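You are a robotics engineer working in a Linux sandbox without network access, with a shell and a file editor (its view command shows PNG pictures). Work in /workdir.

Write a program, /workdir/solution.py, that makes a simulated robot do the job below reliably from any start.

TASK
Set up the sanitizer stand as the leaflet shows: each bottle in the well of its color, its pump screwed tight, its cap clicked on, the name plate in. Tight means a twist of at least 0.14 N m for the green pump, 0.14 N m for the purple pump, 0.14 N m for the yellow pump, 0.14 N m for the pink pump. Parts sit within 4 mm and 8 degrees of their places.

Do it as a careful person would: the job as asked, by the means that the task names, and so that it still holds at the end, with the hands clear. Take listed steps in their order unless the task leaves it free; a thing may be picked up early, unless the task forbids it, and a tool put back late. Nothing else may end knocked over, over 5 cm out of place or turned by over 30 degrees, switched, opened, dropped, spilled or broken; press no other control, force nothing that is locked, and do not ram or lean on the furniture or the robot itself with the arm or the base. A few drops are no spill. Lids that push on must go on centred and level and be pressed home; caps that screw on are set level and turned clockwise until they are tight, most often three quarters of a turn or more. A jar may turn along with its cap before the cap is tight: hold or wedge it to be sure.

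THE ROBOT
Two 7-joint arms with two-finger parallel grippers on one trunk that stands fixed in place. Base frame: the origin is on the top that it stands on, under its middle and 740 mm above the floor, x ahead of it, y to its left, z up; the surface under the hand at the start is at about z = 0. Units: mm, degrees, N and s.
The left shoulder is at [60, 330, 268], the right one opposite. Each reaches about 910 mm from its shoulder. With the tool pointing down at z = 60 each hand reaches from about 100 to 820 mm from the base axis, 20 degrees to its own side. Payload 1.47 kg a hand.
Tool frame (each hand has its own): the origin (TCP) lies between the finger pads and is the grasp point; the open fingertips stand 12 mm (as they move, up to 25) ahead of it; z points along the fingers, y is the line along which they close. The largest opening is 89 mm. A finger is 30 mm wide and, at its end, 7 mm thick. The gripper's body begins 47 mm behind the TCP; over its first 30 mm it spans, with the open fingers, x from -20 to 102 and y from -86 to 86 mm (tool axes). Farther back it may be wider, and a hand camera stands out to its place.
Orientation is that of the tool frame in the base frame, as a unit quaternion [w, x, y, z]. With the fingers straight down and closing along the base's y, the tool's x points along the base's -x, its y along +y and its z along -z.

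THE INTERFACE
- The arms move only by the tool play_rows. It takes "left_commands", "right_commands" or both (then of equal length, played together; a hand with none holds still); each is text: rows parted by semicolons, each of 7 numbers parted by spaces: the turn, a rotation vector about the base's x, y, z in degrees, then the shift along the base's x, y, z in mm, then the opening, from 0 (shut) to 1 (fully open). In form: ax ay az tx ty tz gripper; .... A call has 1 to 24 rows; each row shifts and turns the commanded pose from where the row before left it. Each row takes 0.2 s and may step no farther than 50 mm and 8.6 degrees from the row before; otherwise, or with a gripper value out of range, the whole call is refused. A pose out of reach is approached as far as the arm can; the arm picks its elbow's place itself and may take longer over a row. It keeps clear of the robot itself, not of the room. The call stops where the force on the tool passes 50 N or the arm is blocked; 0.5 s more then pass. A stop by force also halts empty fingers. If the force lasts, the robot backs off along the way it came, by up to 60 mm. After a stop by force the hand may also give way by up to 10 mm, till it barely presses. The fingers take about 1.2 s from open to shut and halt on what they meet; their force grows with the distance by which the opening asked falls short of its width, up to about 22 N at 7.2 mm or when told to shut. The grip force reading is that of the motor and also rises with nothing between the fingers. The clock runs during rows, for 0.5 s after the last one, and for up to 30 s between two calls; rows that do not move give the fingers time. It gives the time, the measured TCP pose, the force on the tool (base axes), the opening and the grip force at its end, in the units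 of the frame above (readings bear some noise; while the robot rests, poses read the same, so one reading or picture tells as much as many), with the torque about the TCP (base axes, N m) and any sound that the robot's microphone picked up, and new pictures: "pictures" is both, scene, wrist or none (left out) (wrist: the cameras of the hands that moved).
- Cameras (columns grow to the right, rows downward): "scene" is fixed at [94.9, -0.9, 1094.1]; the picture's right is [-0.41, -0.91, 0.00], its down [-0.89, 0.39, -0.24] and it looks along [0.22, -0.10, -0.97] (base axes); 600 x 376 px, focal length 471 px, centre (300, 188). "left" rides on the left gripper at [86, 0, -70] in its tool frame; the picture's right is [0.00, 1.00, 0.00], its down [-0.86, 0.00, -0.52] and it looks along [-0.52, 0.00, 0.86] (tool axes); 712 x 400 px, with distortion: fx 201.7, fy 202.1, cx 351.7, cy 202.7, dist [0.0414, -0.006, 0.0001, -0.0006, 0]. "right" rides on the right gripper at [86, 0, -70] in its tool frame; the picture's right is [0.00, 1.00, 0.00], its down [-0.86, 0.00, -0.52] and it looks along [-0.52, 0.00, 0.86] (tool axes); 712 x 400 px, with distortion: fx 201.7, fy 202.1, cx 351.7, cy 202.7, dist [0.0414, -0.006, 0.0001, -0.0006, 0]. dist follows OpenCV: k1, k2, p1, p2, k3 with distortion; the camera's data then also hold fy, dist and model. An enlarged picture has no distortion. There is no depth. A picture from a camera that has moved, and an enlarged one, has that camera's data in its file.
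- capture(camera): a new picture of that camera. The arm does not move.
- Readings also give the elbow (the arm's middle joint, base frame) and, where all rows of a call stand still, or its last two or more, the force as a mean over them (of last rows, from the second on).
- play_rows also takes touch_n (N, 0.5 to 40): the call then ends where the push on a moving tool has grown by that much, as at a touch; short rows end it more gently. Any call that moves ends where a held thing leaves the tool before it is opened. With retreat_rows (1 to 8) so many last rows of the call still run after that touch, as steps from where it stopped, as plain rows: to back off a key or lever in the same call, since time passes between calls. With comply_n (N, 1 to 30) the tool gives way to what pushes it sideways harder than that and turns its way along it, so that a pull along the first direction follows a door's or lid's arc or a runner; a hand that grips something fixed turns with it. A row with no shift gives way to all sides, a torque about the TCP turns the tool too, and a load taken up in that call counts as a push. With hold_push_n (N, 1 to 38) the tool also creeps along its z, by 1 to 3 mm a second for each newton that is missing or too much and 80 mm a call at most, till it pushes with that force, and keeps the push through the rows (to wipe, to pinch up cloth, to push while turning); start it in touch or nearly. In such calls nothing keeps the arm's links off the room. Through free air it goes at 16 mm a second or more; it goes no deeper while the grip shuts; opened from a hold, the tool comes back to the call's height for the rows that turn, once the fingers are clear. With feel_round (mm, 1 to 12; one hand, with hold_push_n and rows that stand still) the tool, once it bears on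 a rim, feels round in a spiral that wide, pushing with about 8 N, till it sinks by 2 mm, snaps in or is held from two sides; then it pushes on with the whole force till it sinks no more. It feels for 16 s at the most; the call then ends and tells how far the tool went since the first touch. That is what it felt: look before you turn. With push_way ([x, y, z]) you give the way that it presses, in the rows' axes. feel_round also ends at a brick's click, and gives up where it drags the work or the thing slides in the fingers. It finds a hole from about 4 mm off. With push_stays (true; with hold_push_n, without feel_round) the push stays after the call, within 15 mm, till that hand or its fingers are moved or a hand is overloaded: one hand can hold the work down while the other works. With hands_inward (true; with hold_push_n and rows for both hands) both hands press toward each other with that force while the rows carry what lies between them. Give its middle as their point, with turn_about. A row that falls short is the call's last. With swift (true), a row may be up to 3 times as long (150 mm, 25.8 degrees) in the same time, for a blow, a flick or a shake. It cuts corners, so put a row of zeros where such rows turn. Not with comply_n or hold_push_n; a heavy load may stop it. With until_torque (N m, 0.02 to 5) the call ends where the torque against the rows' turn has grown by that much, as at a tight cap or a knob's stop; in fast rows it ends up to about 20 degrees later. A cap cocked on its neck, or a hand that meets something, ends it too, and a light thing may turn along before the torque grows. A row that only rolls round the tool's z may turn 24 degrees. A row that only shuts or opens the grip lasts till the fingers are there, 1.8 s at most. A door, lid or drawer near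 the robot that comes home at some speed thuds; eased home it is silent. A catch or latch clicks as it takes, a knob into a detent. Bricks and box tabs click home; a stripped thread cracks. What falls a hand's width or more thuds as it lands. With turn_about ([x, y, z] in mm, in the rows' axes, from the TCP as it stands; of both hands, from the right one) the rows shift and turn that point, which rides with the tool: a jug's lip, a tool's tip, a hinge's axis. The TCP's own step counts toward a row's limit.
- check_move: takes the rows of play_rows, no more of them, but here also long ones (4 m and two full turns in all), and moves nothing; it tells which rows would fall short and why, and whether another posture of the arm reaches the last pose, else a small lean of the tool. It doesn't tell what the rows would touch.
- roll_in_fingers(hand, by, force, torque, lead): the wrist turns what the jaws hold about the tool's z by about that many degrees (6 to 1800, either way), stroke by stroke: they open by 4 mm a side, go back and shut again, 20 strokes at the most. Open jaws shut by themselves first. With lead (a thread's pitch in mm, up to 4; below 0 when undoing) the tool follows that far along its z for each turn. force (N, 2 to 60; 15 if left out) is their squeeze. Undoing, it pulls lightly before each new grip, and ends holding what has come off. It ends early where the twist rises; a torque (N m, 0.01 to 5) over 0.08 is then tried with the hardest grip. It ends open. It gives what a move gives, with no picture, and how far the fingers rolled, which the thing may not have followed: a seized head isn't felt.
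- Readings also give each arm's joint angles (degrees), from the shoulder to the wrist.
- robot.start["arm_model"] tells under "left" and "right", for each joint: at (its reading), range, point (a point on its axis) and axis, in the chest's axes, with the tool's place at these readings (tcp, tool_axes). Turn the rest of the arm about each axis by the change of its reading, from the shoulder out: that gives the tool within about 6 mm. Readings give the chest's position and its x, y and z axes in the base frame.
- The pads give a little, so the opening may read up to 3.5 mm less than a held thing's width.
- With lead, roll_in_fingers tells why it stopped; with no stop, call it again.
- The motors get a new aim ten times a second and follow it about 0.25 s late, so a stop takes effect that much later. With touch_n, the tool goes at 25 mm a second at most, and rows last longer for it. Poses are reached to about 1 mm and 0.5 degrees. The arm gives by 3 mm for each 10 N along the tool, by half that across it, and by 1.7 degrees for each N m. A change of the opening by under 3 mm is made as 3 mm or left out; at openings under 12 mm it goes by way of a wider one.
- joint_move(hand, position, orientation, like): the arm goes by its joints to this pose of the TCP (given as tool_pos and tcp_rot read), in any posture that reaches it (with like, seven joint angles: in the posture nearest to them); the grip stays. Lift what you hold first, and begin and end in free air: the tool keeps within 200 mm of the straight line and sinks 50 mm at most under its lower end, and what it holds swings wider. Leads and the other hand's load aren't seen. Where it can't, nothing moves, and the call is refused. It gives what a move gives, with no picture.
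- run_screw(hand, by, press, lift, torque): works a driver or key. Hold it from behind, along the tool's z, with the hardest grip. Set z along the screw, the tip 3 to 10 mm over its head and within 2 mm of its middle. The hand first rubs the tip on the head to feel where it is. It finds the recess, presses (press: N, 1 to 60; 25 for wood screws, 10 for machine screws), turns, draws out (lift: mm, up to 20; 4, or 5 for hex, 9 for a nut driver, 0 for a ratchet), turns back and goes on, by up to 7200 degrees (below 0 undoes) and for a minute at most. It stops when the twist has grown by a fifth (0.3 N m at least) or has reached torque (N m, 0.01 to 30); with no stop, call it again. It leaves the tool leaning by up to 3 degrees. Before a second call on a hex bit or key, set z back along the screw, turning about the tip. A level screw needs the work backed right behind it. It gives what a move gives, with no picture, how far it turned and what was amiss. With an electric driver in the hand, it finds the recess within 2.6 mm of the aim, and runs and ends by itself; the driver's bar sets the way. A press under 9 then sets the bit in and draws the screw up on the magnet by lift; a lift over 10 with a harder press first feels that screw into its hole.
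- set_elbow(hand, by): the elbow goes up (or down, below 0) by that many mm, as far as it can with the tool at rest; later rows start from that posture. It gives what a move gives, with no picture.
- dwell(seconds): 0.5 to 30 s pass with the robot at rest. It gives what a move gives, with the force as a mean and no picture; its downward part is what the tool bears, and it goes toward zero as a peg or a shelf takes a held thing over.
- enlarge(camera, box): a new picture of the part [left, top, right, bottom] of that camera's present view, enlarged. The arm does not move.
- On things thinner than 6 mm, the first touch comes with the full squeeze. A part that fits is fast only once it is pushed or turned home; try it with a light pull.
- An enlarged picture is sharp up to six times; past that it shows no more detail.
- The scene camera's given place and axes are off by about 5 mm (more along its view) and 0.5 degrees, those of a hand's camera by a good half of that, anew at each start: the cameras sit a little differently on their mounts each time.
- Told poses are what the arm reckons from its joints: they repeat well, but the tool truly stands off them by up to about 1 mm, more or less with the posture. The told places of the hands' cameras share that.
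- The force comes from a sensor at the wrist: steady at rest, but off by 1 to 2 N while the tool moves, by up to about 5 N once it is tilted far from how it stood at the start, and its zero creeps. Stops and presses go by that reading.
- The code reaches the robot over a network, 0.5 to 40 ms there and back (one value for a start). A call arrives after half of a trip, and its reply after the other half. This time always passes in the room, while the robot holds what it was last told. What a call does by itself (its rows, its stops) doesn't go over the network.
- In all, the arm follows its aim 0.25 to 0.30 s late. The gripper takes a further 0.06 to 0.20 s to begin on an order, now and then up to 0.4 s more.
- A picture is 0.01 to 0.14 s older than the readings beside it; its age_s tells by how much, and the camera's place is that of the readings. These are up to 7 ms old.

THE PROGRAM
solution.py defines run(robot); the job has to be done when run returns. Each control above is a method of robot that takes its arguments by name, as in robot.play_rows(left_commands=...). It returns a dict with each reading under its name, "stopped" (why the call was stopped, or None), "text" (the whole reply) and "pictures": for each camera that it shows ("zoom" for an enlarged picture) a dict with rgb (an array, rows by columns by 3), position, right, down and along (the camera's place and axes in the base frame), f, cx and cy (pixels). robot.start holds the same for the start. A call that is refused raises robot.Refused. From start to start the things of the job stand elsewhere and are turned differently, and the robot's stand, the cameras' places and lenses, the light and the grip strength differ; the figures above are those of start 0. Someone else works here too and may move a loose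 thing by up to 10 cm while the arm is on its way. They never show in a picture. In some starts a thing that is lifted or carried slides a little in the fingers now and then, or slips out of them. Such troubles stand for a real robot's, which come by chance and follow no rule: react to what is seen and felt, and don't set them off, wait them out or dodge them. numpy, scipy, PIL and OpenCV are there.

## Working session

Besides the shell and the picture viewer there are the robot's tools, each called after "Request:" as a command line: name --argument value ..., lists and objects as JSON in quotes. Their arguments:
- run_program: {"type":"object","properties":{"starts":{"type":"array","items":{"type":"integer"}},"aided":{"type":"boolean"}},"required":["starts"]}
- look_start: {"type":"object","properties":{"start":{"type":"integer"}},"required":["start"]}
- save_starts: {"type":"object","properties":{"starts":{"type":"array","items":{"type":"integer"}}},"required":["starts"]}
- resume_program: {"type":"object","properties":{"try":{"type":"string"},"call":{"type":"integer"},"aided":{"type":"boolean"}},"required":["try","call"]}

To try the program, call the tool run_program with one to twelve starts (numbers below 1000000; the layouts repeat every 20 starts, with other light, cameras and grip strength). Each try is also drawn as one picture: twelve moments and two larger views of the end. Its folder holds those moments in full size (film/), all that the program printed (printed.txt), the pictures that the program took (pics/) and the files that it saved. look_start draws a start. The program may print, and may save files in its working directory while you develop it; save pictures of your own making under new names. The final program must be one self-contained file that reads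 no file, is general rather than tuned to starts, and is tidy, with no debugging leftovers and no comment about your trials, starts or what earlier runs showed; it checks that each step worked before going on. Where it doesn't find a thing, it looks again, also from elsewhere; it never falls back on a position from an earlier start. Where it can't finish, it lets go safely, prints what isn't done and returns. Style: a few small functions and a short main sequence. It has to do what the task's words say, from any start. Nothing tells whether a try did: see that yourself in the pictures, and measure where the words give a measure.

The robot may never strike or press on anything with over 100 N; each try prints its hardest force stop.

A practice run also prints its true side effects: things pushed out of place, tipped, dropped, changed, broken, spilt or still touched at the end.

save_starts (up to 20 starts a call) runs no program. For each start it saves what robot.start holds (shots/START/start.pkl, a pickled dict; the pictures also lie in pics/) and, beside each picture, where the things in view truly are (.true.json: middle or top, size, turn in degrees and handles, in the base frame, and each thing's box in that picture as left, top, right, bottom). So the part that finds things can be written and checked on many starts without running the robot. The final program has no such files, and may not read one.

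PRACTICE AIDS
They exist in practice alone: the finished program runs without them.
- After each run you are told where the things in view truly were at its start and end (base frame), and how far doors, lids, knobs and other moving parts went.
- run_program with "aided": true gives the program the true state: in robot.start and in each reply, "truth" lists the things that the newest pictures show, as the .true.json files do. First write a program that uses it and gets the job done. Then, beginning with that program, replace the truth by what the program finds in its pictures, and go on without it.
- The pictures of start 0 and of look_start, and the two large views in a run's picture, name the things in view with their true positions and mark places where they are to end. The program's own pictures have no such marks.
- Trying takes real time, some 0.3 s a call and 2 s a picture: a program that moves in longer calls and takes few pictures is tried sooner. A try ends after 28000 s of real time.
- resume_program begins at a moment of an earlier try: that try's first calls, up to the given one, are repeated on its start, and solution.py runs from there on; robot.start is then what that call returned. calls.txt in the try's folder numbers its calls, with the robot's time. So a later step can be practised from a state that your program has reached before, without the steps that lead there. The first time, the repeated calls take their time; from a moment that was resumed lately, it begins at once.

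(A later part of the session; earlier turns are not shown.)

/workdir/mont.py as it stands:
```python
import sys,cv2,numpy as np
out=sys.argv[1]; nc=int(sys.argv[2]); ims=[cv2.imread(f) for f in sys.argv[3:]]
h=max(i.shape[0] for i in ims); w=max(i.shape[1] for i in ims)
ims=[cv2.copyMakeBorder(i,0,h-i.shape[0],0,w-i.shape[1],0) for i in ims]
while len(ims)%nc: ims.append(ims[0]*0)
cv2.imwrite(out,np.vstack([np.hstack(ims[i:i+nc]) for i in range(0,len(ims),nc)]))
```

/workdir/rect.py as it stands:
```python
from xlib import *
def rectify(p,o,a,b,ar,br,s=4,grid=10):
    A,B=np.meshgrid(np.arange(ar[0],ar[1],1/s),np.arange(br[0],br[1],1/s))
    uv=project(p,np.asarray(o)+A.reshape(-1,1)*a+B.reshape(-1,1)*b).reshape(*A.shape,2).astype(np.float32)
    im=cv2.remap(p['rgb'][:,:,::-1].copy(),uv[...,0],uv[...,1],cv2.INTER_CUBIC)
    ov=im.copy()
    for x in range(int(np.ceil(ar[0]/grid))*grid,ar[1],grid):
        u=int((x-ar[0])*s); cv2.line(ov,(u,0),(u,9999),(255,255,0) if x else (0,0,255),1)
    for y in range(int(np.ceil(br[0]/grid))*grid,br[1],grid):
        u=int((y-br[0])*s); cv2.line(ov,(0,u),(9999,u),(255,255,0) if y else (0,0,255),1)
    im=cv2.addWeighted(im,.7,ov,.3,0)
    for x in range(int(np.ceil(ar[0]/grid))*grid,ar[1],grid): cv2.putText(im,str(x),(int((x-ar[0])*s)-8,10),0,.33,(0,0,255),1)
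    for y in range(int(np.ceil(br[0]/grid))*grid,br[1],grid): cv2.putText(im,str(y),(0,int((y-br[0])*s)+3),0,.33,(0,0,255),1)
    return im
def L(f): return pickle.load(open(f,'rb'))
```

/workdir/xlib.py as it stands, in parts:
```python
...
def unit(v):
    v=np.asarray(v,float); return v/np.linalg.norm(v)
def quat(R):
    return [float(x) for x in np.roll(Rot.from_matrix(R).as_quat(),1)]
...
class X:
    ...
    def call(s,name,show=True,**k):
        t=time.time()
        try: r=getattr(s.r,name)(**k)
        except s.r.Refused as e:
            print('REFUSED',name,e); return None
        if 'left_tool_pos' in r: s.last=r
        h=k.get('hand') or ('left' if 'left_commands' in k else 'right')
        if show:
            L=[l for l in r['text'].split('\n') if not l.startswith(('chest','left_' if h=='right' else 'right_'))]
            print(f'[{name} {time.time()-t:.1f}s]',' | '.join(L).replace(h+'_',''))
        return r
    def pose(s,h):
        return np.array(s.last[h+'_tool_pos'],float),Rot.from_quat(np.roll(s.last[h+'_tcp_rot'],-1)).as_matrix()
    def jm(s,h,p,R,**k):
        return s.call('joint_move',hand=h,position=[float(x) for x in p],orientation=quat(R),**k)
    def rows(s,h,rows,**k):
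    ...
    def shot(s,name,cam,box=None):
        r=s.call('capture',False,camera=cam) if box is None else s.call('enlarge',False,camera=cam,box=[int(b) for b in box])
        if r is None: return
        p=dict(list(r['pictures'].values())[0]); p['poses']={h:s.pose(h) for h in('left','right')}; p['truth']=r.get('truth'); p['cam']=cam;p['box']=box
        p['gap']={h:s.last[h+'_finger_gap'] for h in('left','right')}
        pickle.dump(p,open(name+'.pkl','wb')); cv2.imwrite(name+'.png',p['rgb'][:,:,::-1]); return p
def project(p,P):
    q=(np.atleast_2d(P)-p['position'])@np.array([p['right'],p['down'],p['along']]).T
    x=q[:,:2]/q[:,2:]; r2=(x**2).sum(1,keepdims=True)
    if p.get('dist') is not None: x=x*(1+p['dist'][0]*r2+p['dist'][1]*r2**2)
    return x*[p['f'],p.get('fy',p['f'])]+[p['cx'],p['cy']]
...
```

View /workdir/v/a.png

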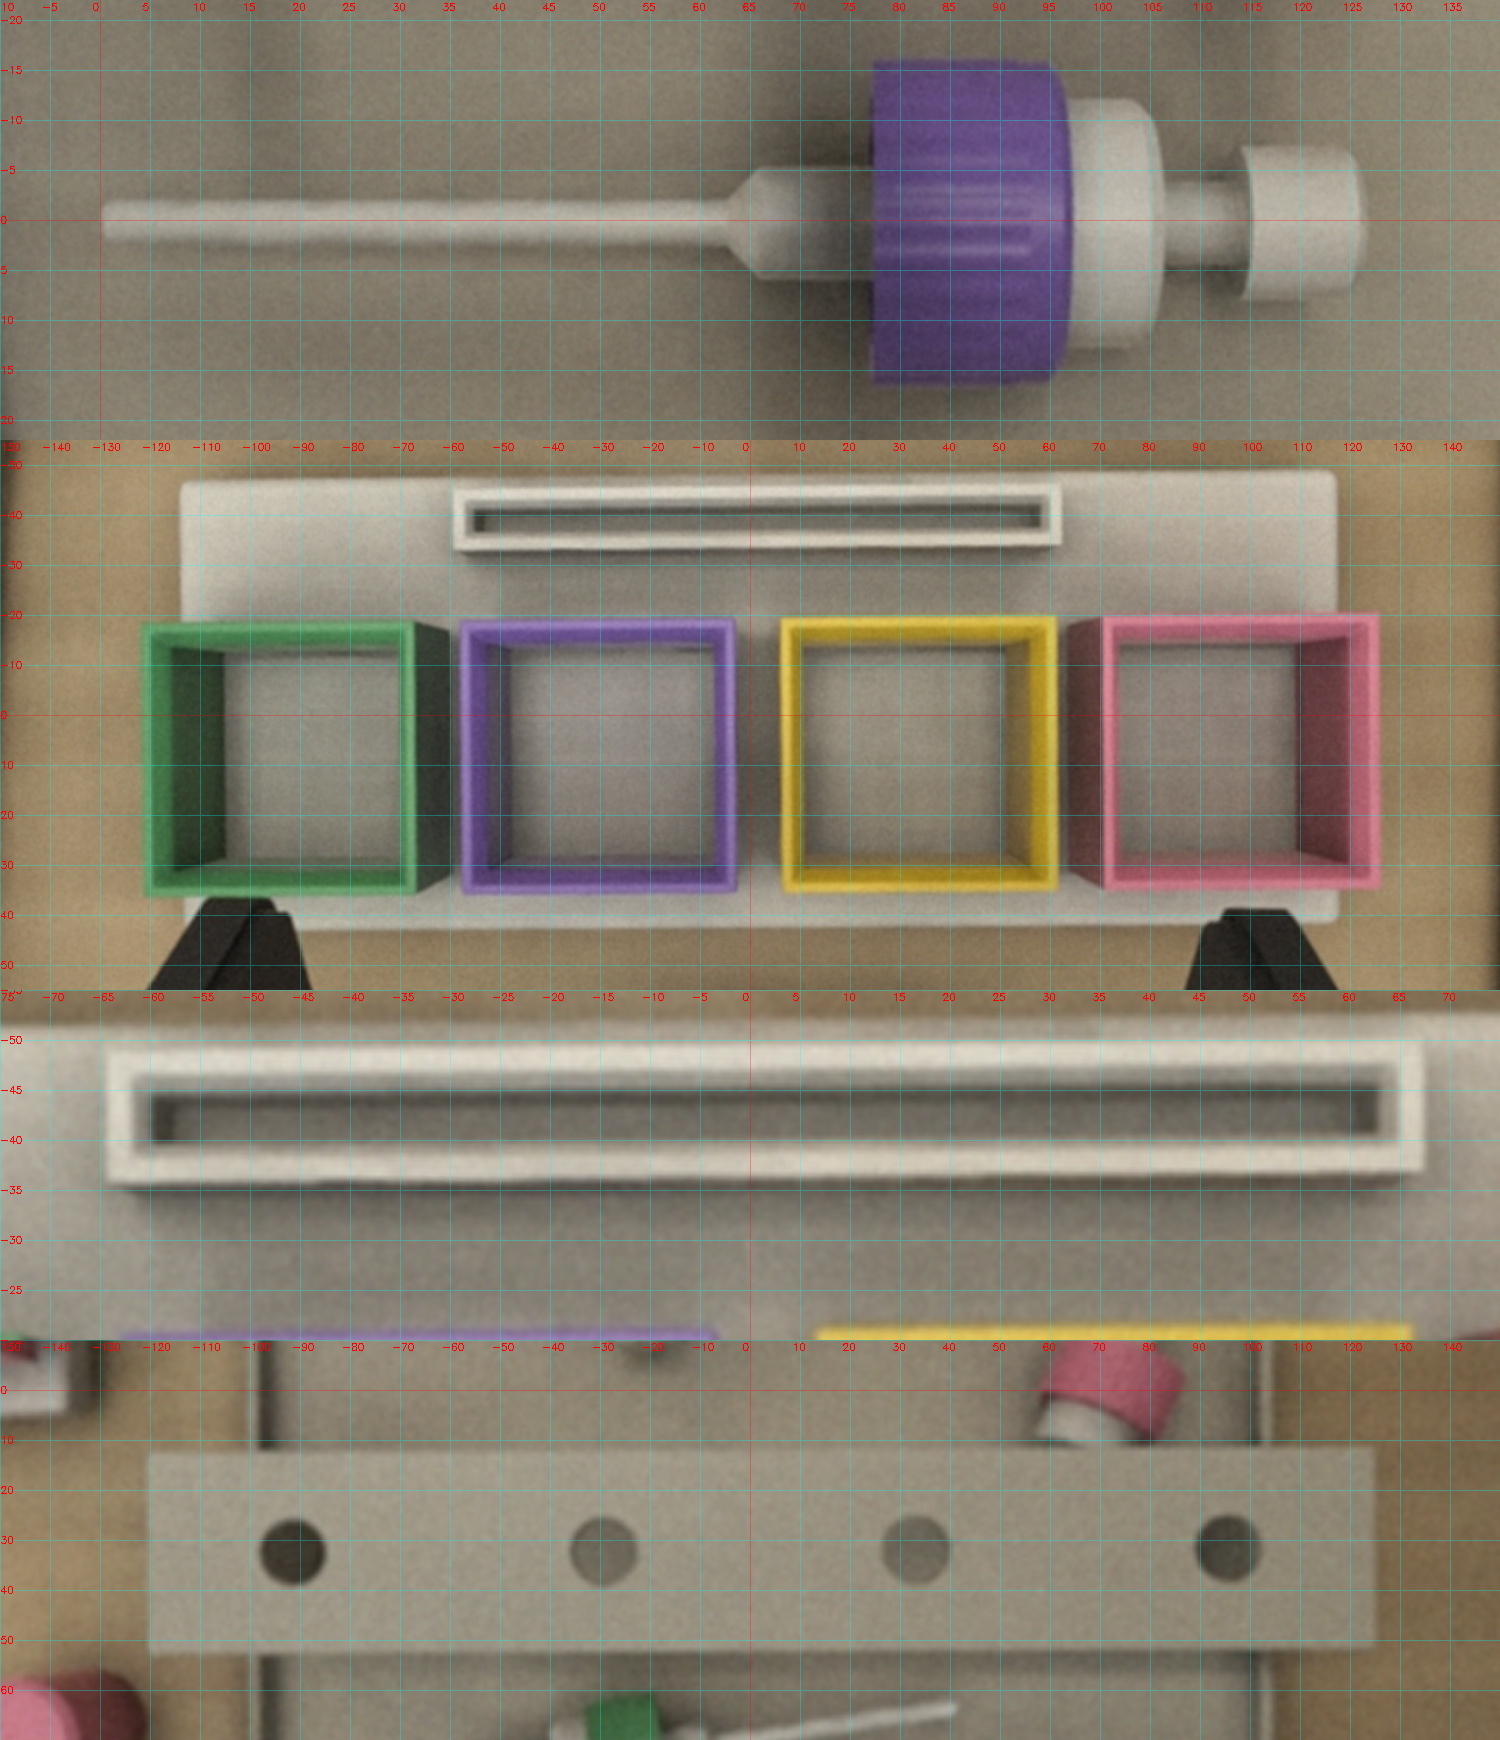

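```bash
cd /workdir; cat > /tmp/k.py <<'E'
import sys; sys.path.insert(0,'/workdir')
from rect import *
np.set_printoptions(precision=2,suppress=True,linewidth=160)
def links(m,q):
    T=np.eye(4); T[2,3]=268; out=[]
    for a,p,d in zip(m['axis'],m['point'],np.radians(np.subtract(q,m['at']))):
        R=Rot.from_rotvec(unit(a)*d).as_matrix(); S=np.eye(4); S[:3,:3]=R; S[:3,3]=p-R@p; T=T@S; out.append(T)
    return out
if __name__=='__main__':
  for s in (0,3):
    d=L(f'shots/{s}/start.pkl')
    for h in('left','right'):
        m=d['arm_model'][h]; Ts=links(m,np.zeros(7))
        print(h,[(T[:3,:3]@p+T[:3,3]).round(1).tolist() for T,p in zip(Ts,m['point'])]); print([(T[:3,:3]@a).round(2).tolist() for T,a in zip(Ts,m['axis'])])
        print(Ts[-1][:3,:3]@m['tcp']+Ts[-1][:3,3], (Ts[-1][:3,:3]@np.array(m['tool_axes']).T).round(3).tolist())
  m=d['arm_model']['right']; T=links(m,[52.7, -41.8, -41.9, 151.7, -128.4, -6.1, 33.0])[-1]; print(T[:3,:3]@m['tcp']+T[:3,3],[417.2, -138.7, 314.9], quat(T[:3,:3]@np.array(m['tool_axes']).T))
  for s in range(20):
    d=L(f'shots/{s}/start.pkl'); print(s,d['left_tool_pos'],d['right_tool_pos'],d['right_joint angles'],d['pictures']['scene']['position'],d['pictures']['left']['f'],d['pictures']['right']['f'],d['arm_model']['left']['point'][0],d['chest position'])
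    for h in ('left','right'):
        R=Rot.from_quat(np.roll(d[h+'_tcp_rot'],-1)).as_matrix(); p=d['pictures'][h]
        if s<5: print('    ',R.T@(p['position']-d[h+'_tool_pos']),R.T@p['along'],p['cx'],p['cy'],p['dist'],p['rgb'].shape)
E
python3 /tmp/k.py
```

```text
left [[60.0, 330.0, 268.0], [60.0, 330.0, 268.0], [60.0, 330.0, 561.0], [112.5, 330.0, 561.0], [35.0, 330.0, 903.5], [35.0, 330.0, 903.5], [-41.0, 330.0, 1000.5]]
[[0.0, 0.0, -1.0], [-0.0, 1.0, -0.0], [0.0, 0.0, -1.0], [-0.0, 1.0, -0.0], [0.0, -0.0, -1.0], [-0.0, 1.0, 0.0], [0.0, 0.0, -1.0]]
[ -40.99  329.92 1150.28] [[-1.0, 0.0, -0.0], [-0.0, -1.0, -0.0], [-0.0, -0.0, 1.0]]
right [[60.0, -330.0, 268.0], [60.0, -330.0, 268.0], [60.0, -330.0, 561.0], [112.5, -330.0, 561.0], [35.0, -329.9, 903.5], [35.0, -329.9, 903.5], [-41.0, -329.9, 1000.6]]
[[0.0, 0.0, 1.0], [-0.0, 1.0, 0.0], [-0.0, -0.0, 1.0], [-0.0, 1.0, -0.0], [-0.0, 0.0, 1.0], [-0.0, 1.0, -0.0], [-0.0, 0.0, 1.0]]
[ -41.06 -329.9  1150.37] [[-1.0, 0.0, -0.0], [-0.0, -1.0, 0.0], [-0.0, 0.0, 1.0]]
left [[60.0, 330.0, 268.0], [60.0, 330.0, 268.0], [60.0, 330.0, 561.0], [112.5, 330.0, 561.1], [35.0, 330.0, 903.5], [35.0, 330.0, 903.5], [-41.0, 330.0, 1000.5]]
[[0.0, 0.0, -1.0], [-0.0, 1.0, -0.0], [0.0, 0.0, -1.0], [0.0, 1.0, -0.0], [0.0, 0.0, -1.0], [0.0, 1.0, -0.0], [-0.0, -0.0, -1.0]]
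[ -41.06  330.04 1150.33] [[-1.0, -0.0, 0.0], [0.0, -1.0, 0.0], [0.0, 0.0, 1.0]]
right [[60.0, -330.0, 268.0], [60.0, -330.0, 268.0], [60.0, -330.0, 561.0], [112.5, -330.0, 561.0], [35.0, -330.0, 903.5], [35.0, -330.0, 903.5], [-41.0, -329.9, 1000.5]]
[[0.0, 0.0, 1.0], [-0.0, 1.0, -0.0], [-0.0, 0.0, 1.0], [0.0, 1.0, -0.0], [0.0, 0.0, 1.0], [0.0, 1.0, -0.0], [-0.0, 0.0, 1.0]]
[ -40.94 -329.88 1150.32] [[-1.0, -0.0, -0.0], [0.0, -1.0, 0.0], [-0.0, 0.0, 1.0]]
[ 416.89 -138.32  315.  ] [417.2, -138.7, 314.9] [0.1114281613041602, 0.5322244562194656, 0.6585067388460926, 0.5202785484378077]
0 [516.6, 89.6, 289.4] [377.5, -267.0, 350.2] [73.5, -44.7, -39.9, 122.8, -26.9, 94.0, -139.4] [  94.9   -0.9 1094.1] 201.7 201.7 [60.0, 330.0, 0.0] [-0.1, 0.0, 268.0]
     [ 86.7  -0.2 -69.8] [-0.52 -0.    0.86] 351.7 202.7 [ 0.04 -0.01  0.   -0.    0.  ] (400, 712, 3)
     [ 85.7    2.17 -71.  ] [-0.52 -0.    0.86] 351.7 202.7 [ 0.04 -0.01  0.   -0.    0.  ] (400, 712, 3)
1 [374.6, 112.2, 343.1] [475.2, -339.8, 259.9] [74.6, -32.0, -63.5, 122.4, -29.3, 75.0, -156.8] [ 21.8 805.  685.7] 201.7 201.7 [60.0, 330.0, 0.0] [0.1, -0.0, 268.0]
     [ 86.    0.5 -69.7] [-0.52  0.    0.86] 351.7 202.7 [ 0.04 -0.01  0.   -0.    0.  ] (400, 712, 3)
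     [ 85.96  -1.96 -71.08] [-0.52 -0.    0.86] 351.7 202.7 [ 0.04 -0.01  0.   -0.    0.  ] (400, 712, 3)
2 [390.3, 248.8, 288.3] [376.2, -108.3, 329.1] [56.9, -19.1, -18.3, 118.5, -6.0, 79.9, -139.3] [-106.8   13.1 1115.8] 201.7 201.7 [60.0, 330.0, 0.0] [0.0, -0.0, 268.1]
     [ 85.96  -0.69 -69.97] [-0.52  0.    0.86] 351.7 202.7 [ 0.04 -0.01  0.   -0.    0.  ] (400, 712, 3)
     [ 87.74   1.28 -70.83] [-0.52  0.    0.86] 351.7 202.7 [ 0.04 -0.01  0.   -0.    0.  ] (400, 712, 3)
3 [381.4, 86.5, 334.5] [371.3, -276.3, 342.3] [53.1, -38.2, -29.8, 126.3, -18.0, 88.3, -150.5] [ -47.3 -147.3 1094. ] 201.7 201.7 [60.0, 330.0, 0.0] [0.2, -0.0, 268.2]
     [ 85.66   0.2  -69.87] [-0.52 -0.    0.86] 351.7 202.7 [ 0.04 -0.01  0.   -0.    0.  ] (400, 712, 3)
     [ 87.74  -0.38 -70.62] [-0.52  0.    0.86] 351.7 202.7 [ 0.04 -0.01  0.   -0.    0.  ] (400, 712, 3)
4 [415.9, 333.9, 275.6] [388.1, -52.3, 364.6] [35.6, -9.1, 4.2, 104.4, 0.7, 84.7, -140.4] [ 75.4 984.  346.9] 201.7 201.7 [60.0, 330.0, 0.0] [-0.1, -0.2, 267.9]
     [ 86.7    0.03 -69.6 ] [-0.52 -0.    0.86] 351.7 202.7 [ 0.04 -0.01  0.   -0.    0.  ] (400, 712, 3)
     [ 84.9   1.7 -71. ] [-0.52  0.    0.86] 351.7 202.7 [ 0.04 -0.01  0.   -0.    0.  ] (400, 712, 3)
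5 [491.8, 112.9, 277.1] [418.2, -199.1, 272.8] [80.2, -31.1, -49.5, 127.2, -24.0, 75.5, -138.5] [  38.3    1.8 1146. ] 201.7 201.7 [60.0, 330.0, 0.0] [0.0, 0.3, 268.1]
6 [387.3, 58.0, 311.2] [369.3, -278.0, 357.7] [72.7, -46.6, -38.8, 122.5, -27.3, 96.6, -139.5] [-161.5 -221.5 1092.9] 201.7 201.7 [60.0, 330.0, 0.0] [0.0, 0.3, 267.9]
7 [385.5, 69.0, 317.7] [394.3, -242.1, 301.0] [75.2, -40.8, -44.4, 128.3, -27.4, 84.2, -138.3] [ 22.8 732.1 532.5] 201.7 201.7 [60.0, 330.0, 0.0] [-0.1, -0.0, 268.1]
8 [357.5, 159.9, 328.9] [350.4, -175.2, 326.2] [46.2, -30.3, -13.8, 128.0, -7.0, 81.7, -144.7] [ -51.4 -198.1 1404.9] 201.7 201.7 [60.0, 330.0, 0.0] [0.1, -0.1, 268.0]
9 [387.2, -52.5, 280.0] [68.6, -730.6, 267.7] [-85.0, -14.6, -3.5, 125.6, -0.9, 68.9, 91.9] [  54.9 -353.2 1103.8] 201.7 201.7 [60.0, 330.0, 0.0] [-0.1, 0.0, 268.0]
10 [427.7, 175.9, 282.1] [372.0, -124.1, 305.0] [53.5, -21.5, -16.8, 124.6, -6.2, 76.2, -140.7] [-223.8 1208.1  585. ] 201.7 201.7 [60.0, 330.0, 0.0] [0.1, 0.0, 268.1]
11 [462.8, -6.2, 366.5] [362.3, -469.5, 328.0] [-55.4, -31.5, 22.9, 126.9, 12.0, 82.8, 142.9] [  14.9   20.5 1189.8] 201.7 201.7 [60.0, 330.0, 0.0] [0.0, -0.0, 267.7]
12 [405.2, 223.5, 308.5] [371.0, -126.5, 329.6] [62.0, -23.1, -23.3, 120.9, -9.0, 80.6, -138.1] [  -7.2  -17.  1163.3] 201.7 201.7 [60.0, 330.0, 0.0] [0.2, -0.1, 268.1]
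13 [372.6, 121.5, 305.8] [398.0, -236.6, 341.6] [76.7, -38.5, -42.9, 120.8, -25.1, 89.5, -139.0] [   9.6 -261.7 1219.9] 201.7 201.7 [60.0, 330.0, 0.0] [-0.1, -0.0, 268.0]
14 [376.7, 107.5, 341.6] [410.5, -213.5, 287.4] [78.6, -34.7, -47.5, 126.9, -25.3, 79.2, -138.3] [  6.8 752.3 685.6] 201.7 201.7 [60.0, 330.0, 0.0] [-0.1, -0.1, 268.0]
15 [371.3, 123.9, 340.5] [359.6, -155.9, 348.0] [58.3, -27.8, -21.2, 121.5, -9.8, 84.8, -140.0] [ -54.  -131.6 1100.4] 201.7 201.7 [60.0, 330.0, 0.0] [-0.0, -0.0, 267.8]
16 [389.5, 250.1, 288.9] [371.4, -123.6, 330.2] [46.5, -21.0, -10.7, 120.6, -3.8, 80.0, -142.9] [ -62.9   27.8 1076.9] 201.7 201.7 [60.0, 330.0, 0.0] [0.2, -0.0, 268.0]
17 [447.2, 121.3, 275.1] [391.2, -247.6, 277.6] [74.0, -42.2, -45.5, 132.5, -29.0, 81.2, -138.1] [ -46.4   -2.5 1081.6] 201.7 201.7 [60.0, 330.0, 0.0] [-0.0, -0.0, 268.0]
18 [384.6, 73.4, 286.2] [430.5, -379.1, 304.8] [-63.3, -31.0, 44.0, 123.8, 21.3, 80.2, 152.6] [  3.7 770.  646.1] 201.7 201.7 [60.0, 330.0, 0.0] [0.1, 0.0, 268.2]
19 [462.6, -8.3, 271.4] [422.6, -452.9, 299.4] [-63.0, -24.2, 36.9, 123.6, 14.6, 76.6, 147.9] [ -57.7  -57.6 1132.7] 201.7 201.7 [60.0, 330.0, 0.0] [-0.1, -0.1, 268.0]
```

```bash
cd /workdir; cat > /tmp/k2.py <<'E'
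import sys; sys.path.insert(0,'/tmp')
from k import *
ARM=[(0,(0,0,-268),(0,0,-30),48),(0,(0,-10,0),(0,70,0),55),(1,(0,70,0),(0,70,70),50),(1,(0,70,70),(0,0,150),48),(1,(0,0,150),(0,0,210),48),
(2,(0,0,210),(52,0,293),50),(3,(52,0,293),(52,-60,293),50),(3,(52,-60,293),(-10,-60,350),45),(3,(-10,-60,350),(-25,0,440),45),(4,(-25,0,440),(-25,0,500),42),(4,(-25,0,500),(-25,55,635),42),(5,(-25,55,635),(-25,0,635),44),(5,(-25,0,635),(-101,0,635),44),(5,(-101,0,625),(-101,0,720),44)]
o=[]
for s in (0,2,5,8,11,10):
    d=L(f'shots/{s}/start.pkl'); p=d['pictures']['scene']; im=cv2.resize(p['rgb'][:,:,::-1],None,fx=1.5,fy=1.5)
    for h in('left','right'):
        m=d['arm_model'][h]; T0=links(m,np.zeros(7)); T1=links(m,m['at']); mask=np.zeros(im.shape[:2],np.uint8)
        for k,a,b,r in ARM:
            T=T1[k]@np.linalg.inv(T0[k]); P=(np.linspace(a,b,12)+m['point'][0]+[0,0,268])@T[:3,:3].T+T[:3,3]
            for q,uv in zip(P,project(p,P)*1.5):
                cv2.circle(mask,tuple(uv.astype(int).tolist()),int(1.5*r*p['f']/((q-p['position'])@p['along'])),1,-1)
            cv2.line(im,*[tuple(u) for u in (project(p,P[[0,-1]])*1.5).astype(int).tolist()],(255,0,0))
        cv2.drawContours(im,cv2.findContours(mask,cv2.RETR_LIST,1)[0],-1,(0,0,255))
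    o.append(im)
cv2.imwrite('v/a.png',np.vstack([np.hstack(o[i:i+2]) for i in(0,2,4)]))
E
python3 /tmp/k2.py
```

```text
(no output)
```

View /workdir/v/a.png

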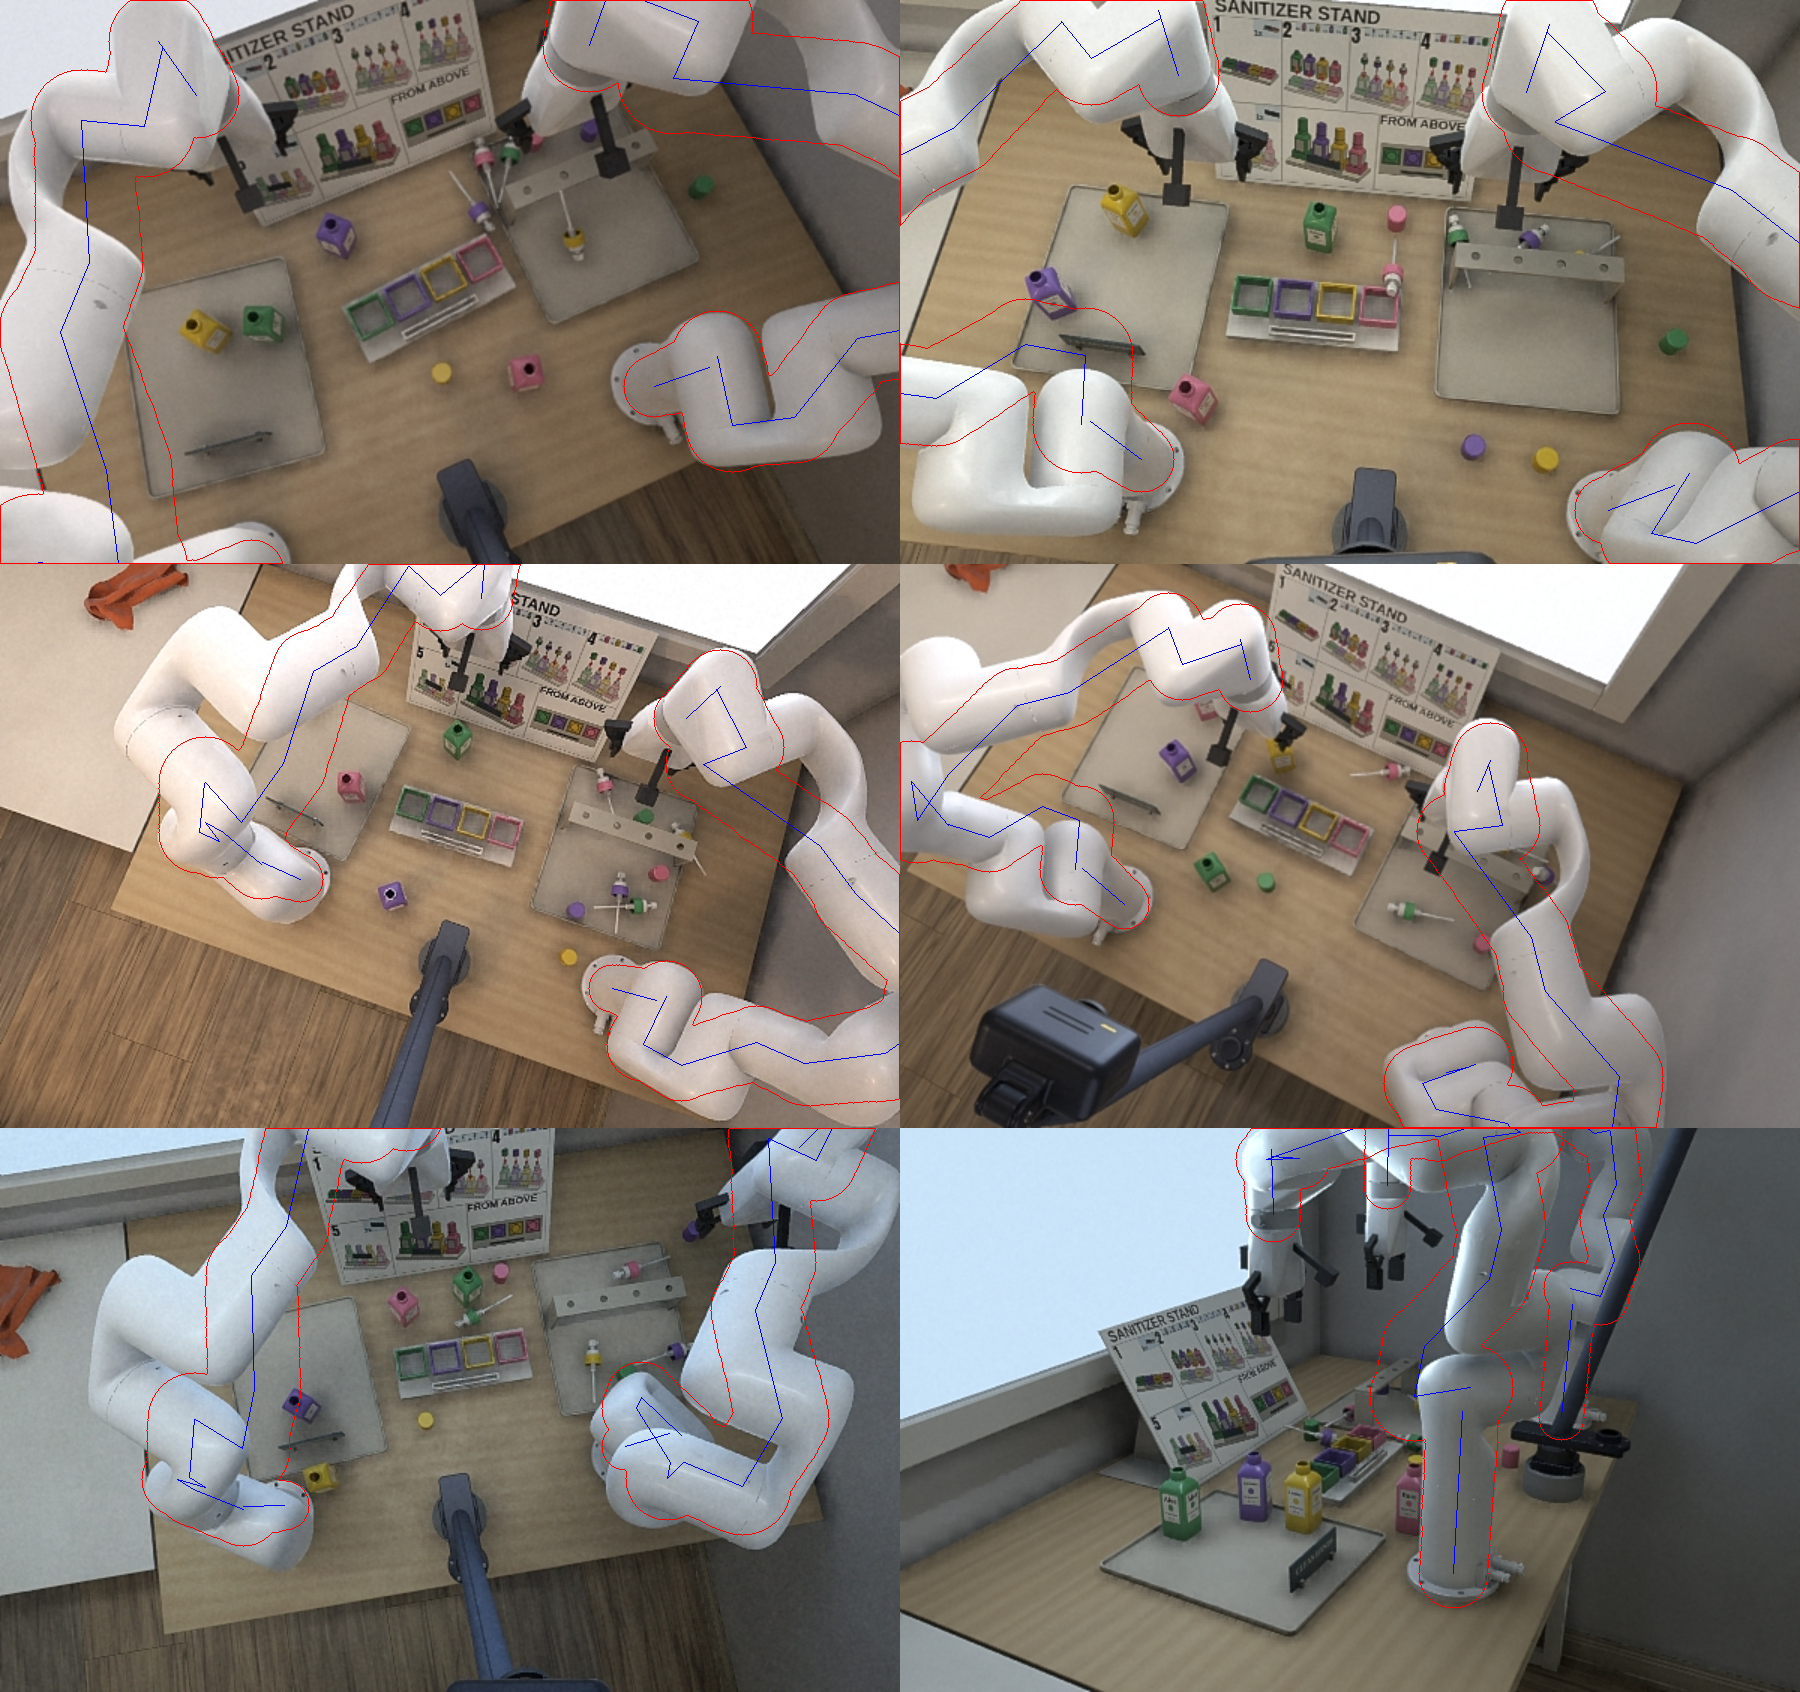

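```bash
cd /workdir; cat > /tmp/k3.py <<'E'
import sys; sys.path.insert(0,'/tmp')
from k import *
def hy(s,uv):
    p=L(f'shots/{s}/start.pkl')['pictures']['scene']; d=ray(p,np.array(uv)/1.5); return p['position']+d*((0-p['position'][1])/d[:,1:2])
print(hy(10,[[1553-900,1490-1128],[1563-900,1425-1128],[1678-900,1135-1128],[1515-900,1428-1128],[1630-900,1440-1128]]))
E
python3 /tmp/k3.py
cat > /tmp/k2.py <<'E'
import sys; sys.path.insert(0,'/tmp')
from k import *
ARM=[(0,(0,0,-268),(0,0,0),50),(0,(0,0,0),(0,95,0),52),(1,(0,95,0),(0,95,115),46),(1,(0,95,115),(0,0,115),48),(1,(0,0,115),(0,0,210),50),
(2,(0,0,210),(52,0,293),50),(3,(52,0,293),(52,-95,293),48),(3,(52,-95,293),(-25,-95,370),44),(3,(-25,-95,370),(-25,0,370),46),(3,(-25,0,370),(-25,0,500),46),(4,(-25,0,490),(-25,-60,560),40),(4,(-25,-60,560),(-25,-55,635),42),(5,(-25,-55,635),(-25,40,635),44),(5,(-25,40,635),(-101,0,635),44),(5,(-101,0,635),(-101,0,720),44)]
o=[]
for s in (5,8,11,10,4,6):
    d=L(f'shots/{s}/start.pkl'); p=d['pictures']['scene']; im=p['rgb'][:,:,::-1].copy()
    for h in('left','right'):
        m=d['arm_model'][h]; T0=links(m,np.zeros(7)); T1=links(m,m['at']); mask=np.zeros(im.shape[:2],np.uint8)
        for k,a,b,r in ARM+[(-1,(-20,0,110),(-250,0,800),25),(-1,(30,0,95),(-80,0,95),30),(-1,(-15,0,20),(-15,0,20),50)]:
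            T=T1[k]@np.linalg.inv(T0[k]); P=(np.linspace(a,b,32)*[1,1 if h=='right' else -1,1]+m['point'][0]+[0,0,268])@T[:3,:3].T+T[:3,3]
            if k<0: P=np.linspace(a,b,52)
            for q,uv in zip(P,project(p,P)):
                cv2.circle(mask,tuple(uv.astype(int).tolist()),int(r*p['f']/((q-p['position'])@p['along'])),1,-1)
        cv2.drawContours(im,cv2.findContours(mask,cv2.RETR_LIST,1)[0],-1,(0,0,255))
    o.append(im)
cv2.imwrite('v/a.png',np.vstack([np.hstack(o[i:i+3]) for i in(0,3)]))
E
python3 /tmp/k2.py
```

```text
[[   0.12    0.     -7.17]
 [  -5.12    0.    112.44]
 [-118.02    0.    561.02]
 [  73.34    0.     92.8 ]
 [-110.86    0.    105.98]]
```

View /workdir/v/a.png

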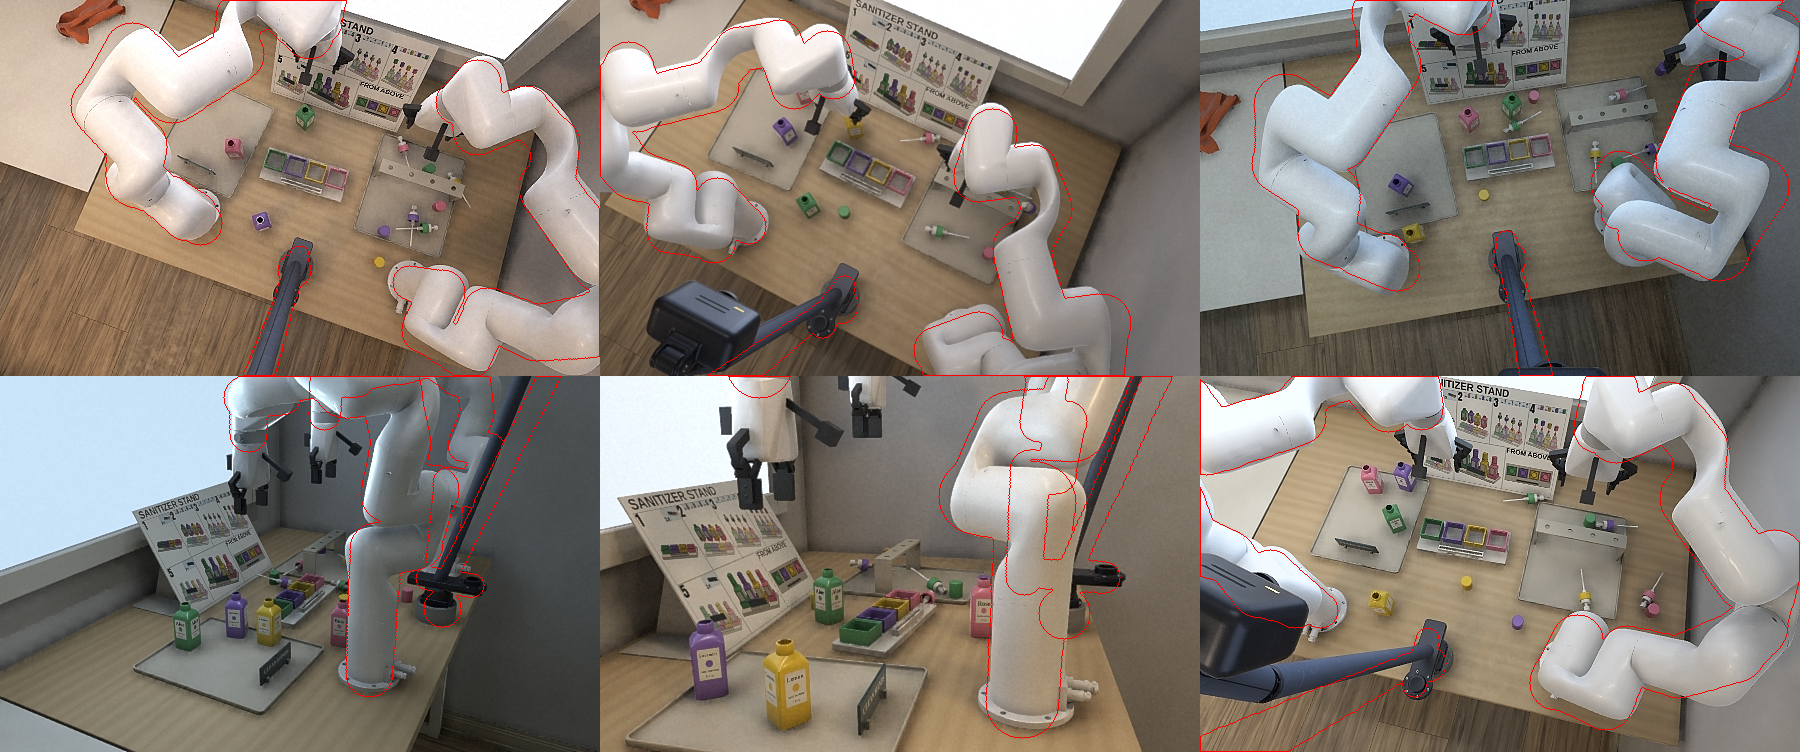

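```bash
cd /workdir
cat > /tmp/c.py <<'E'
import sys; sys.path.insert(0,'/workdir')
from rect import *
import json
np.set_printoptions(precision=2,suppress=True,linewidth=200)
ims=[]
for s in range(20):
    d=L(f'shots/{s}/start.pkl')
    for h in('right',):
        p=d['pictures'][h]; im=p['rgb']; ims.append(cv2.resize(im,None,fx=.62,fy=.62,interpolation=cv2.INTER_AREA))
cv2.imwrite('v/a.png',np.vstack([np.hstack(ims[i:i+4]) for i in range(0,20,4)])[:,:,::-1])
E
python3 /tmp/c.py
```

```text
(no output)
```

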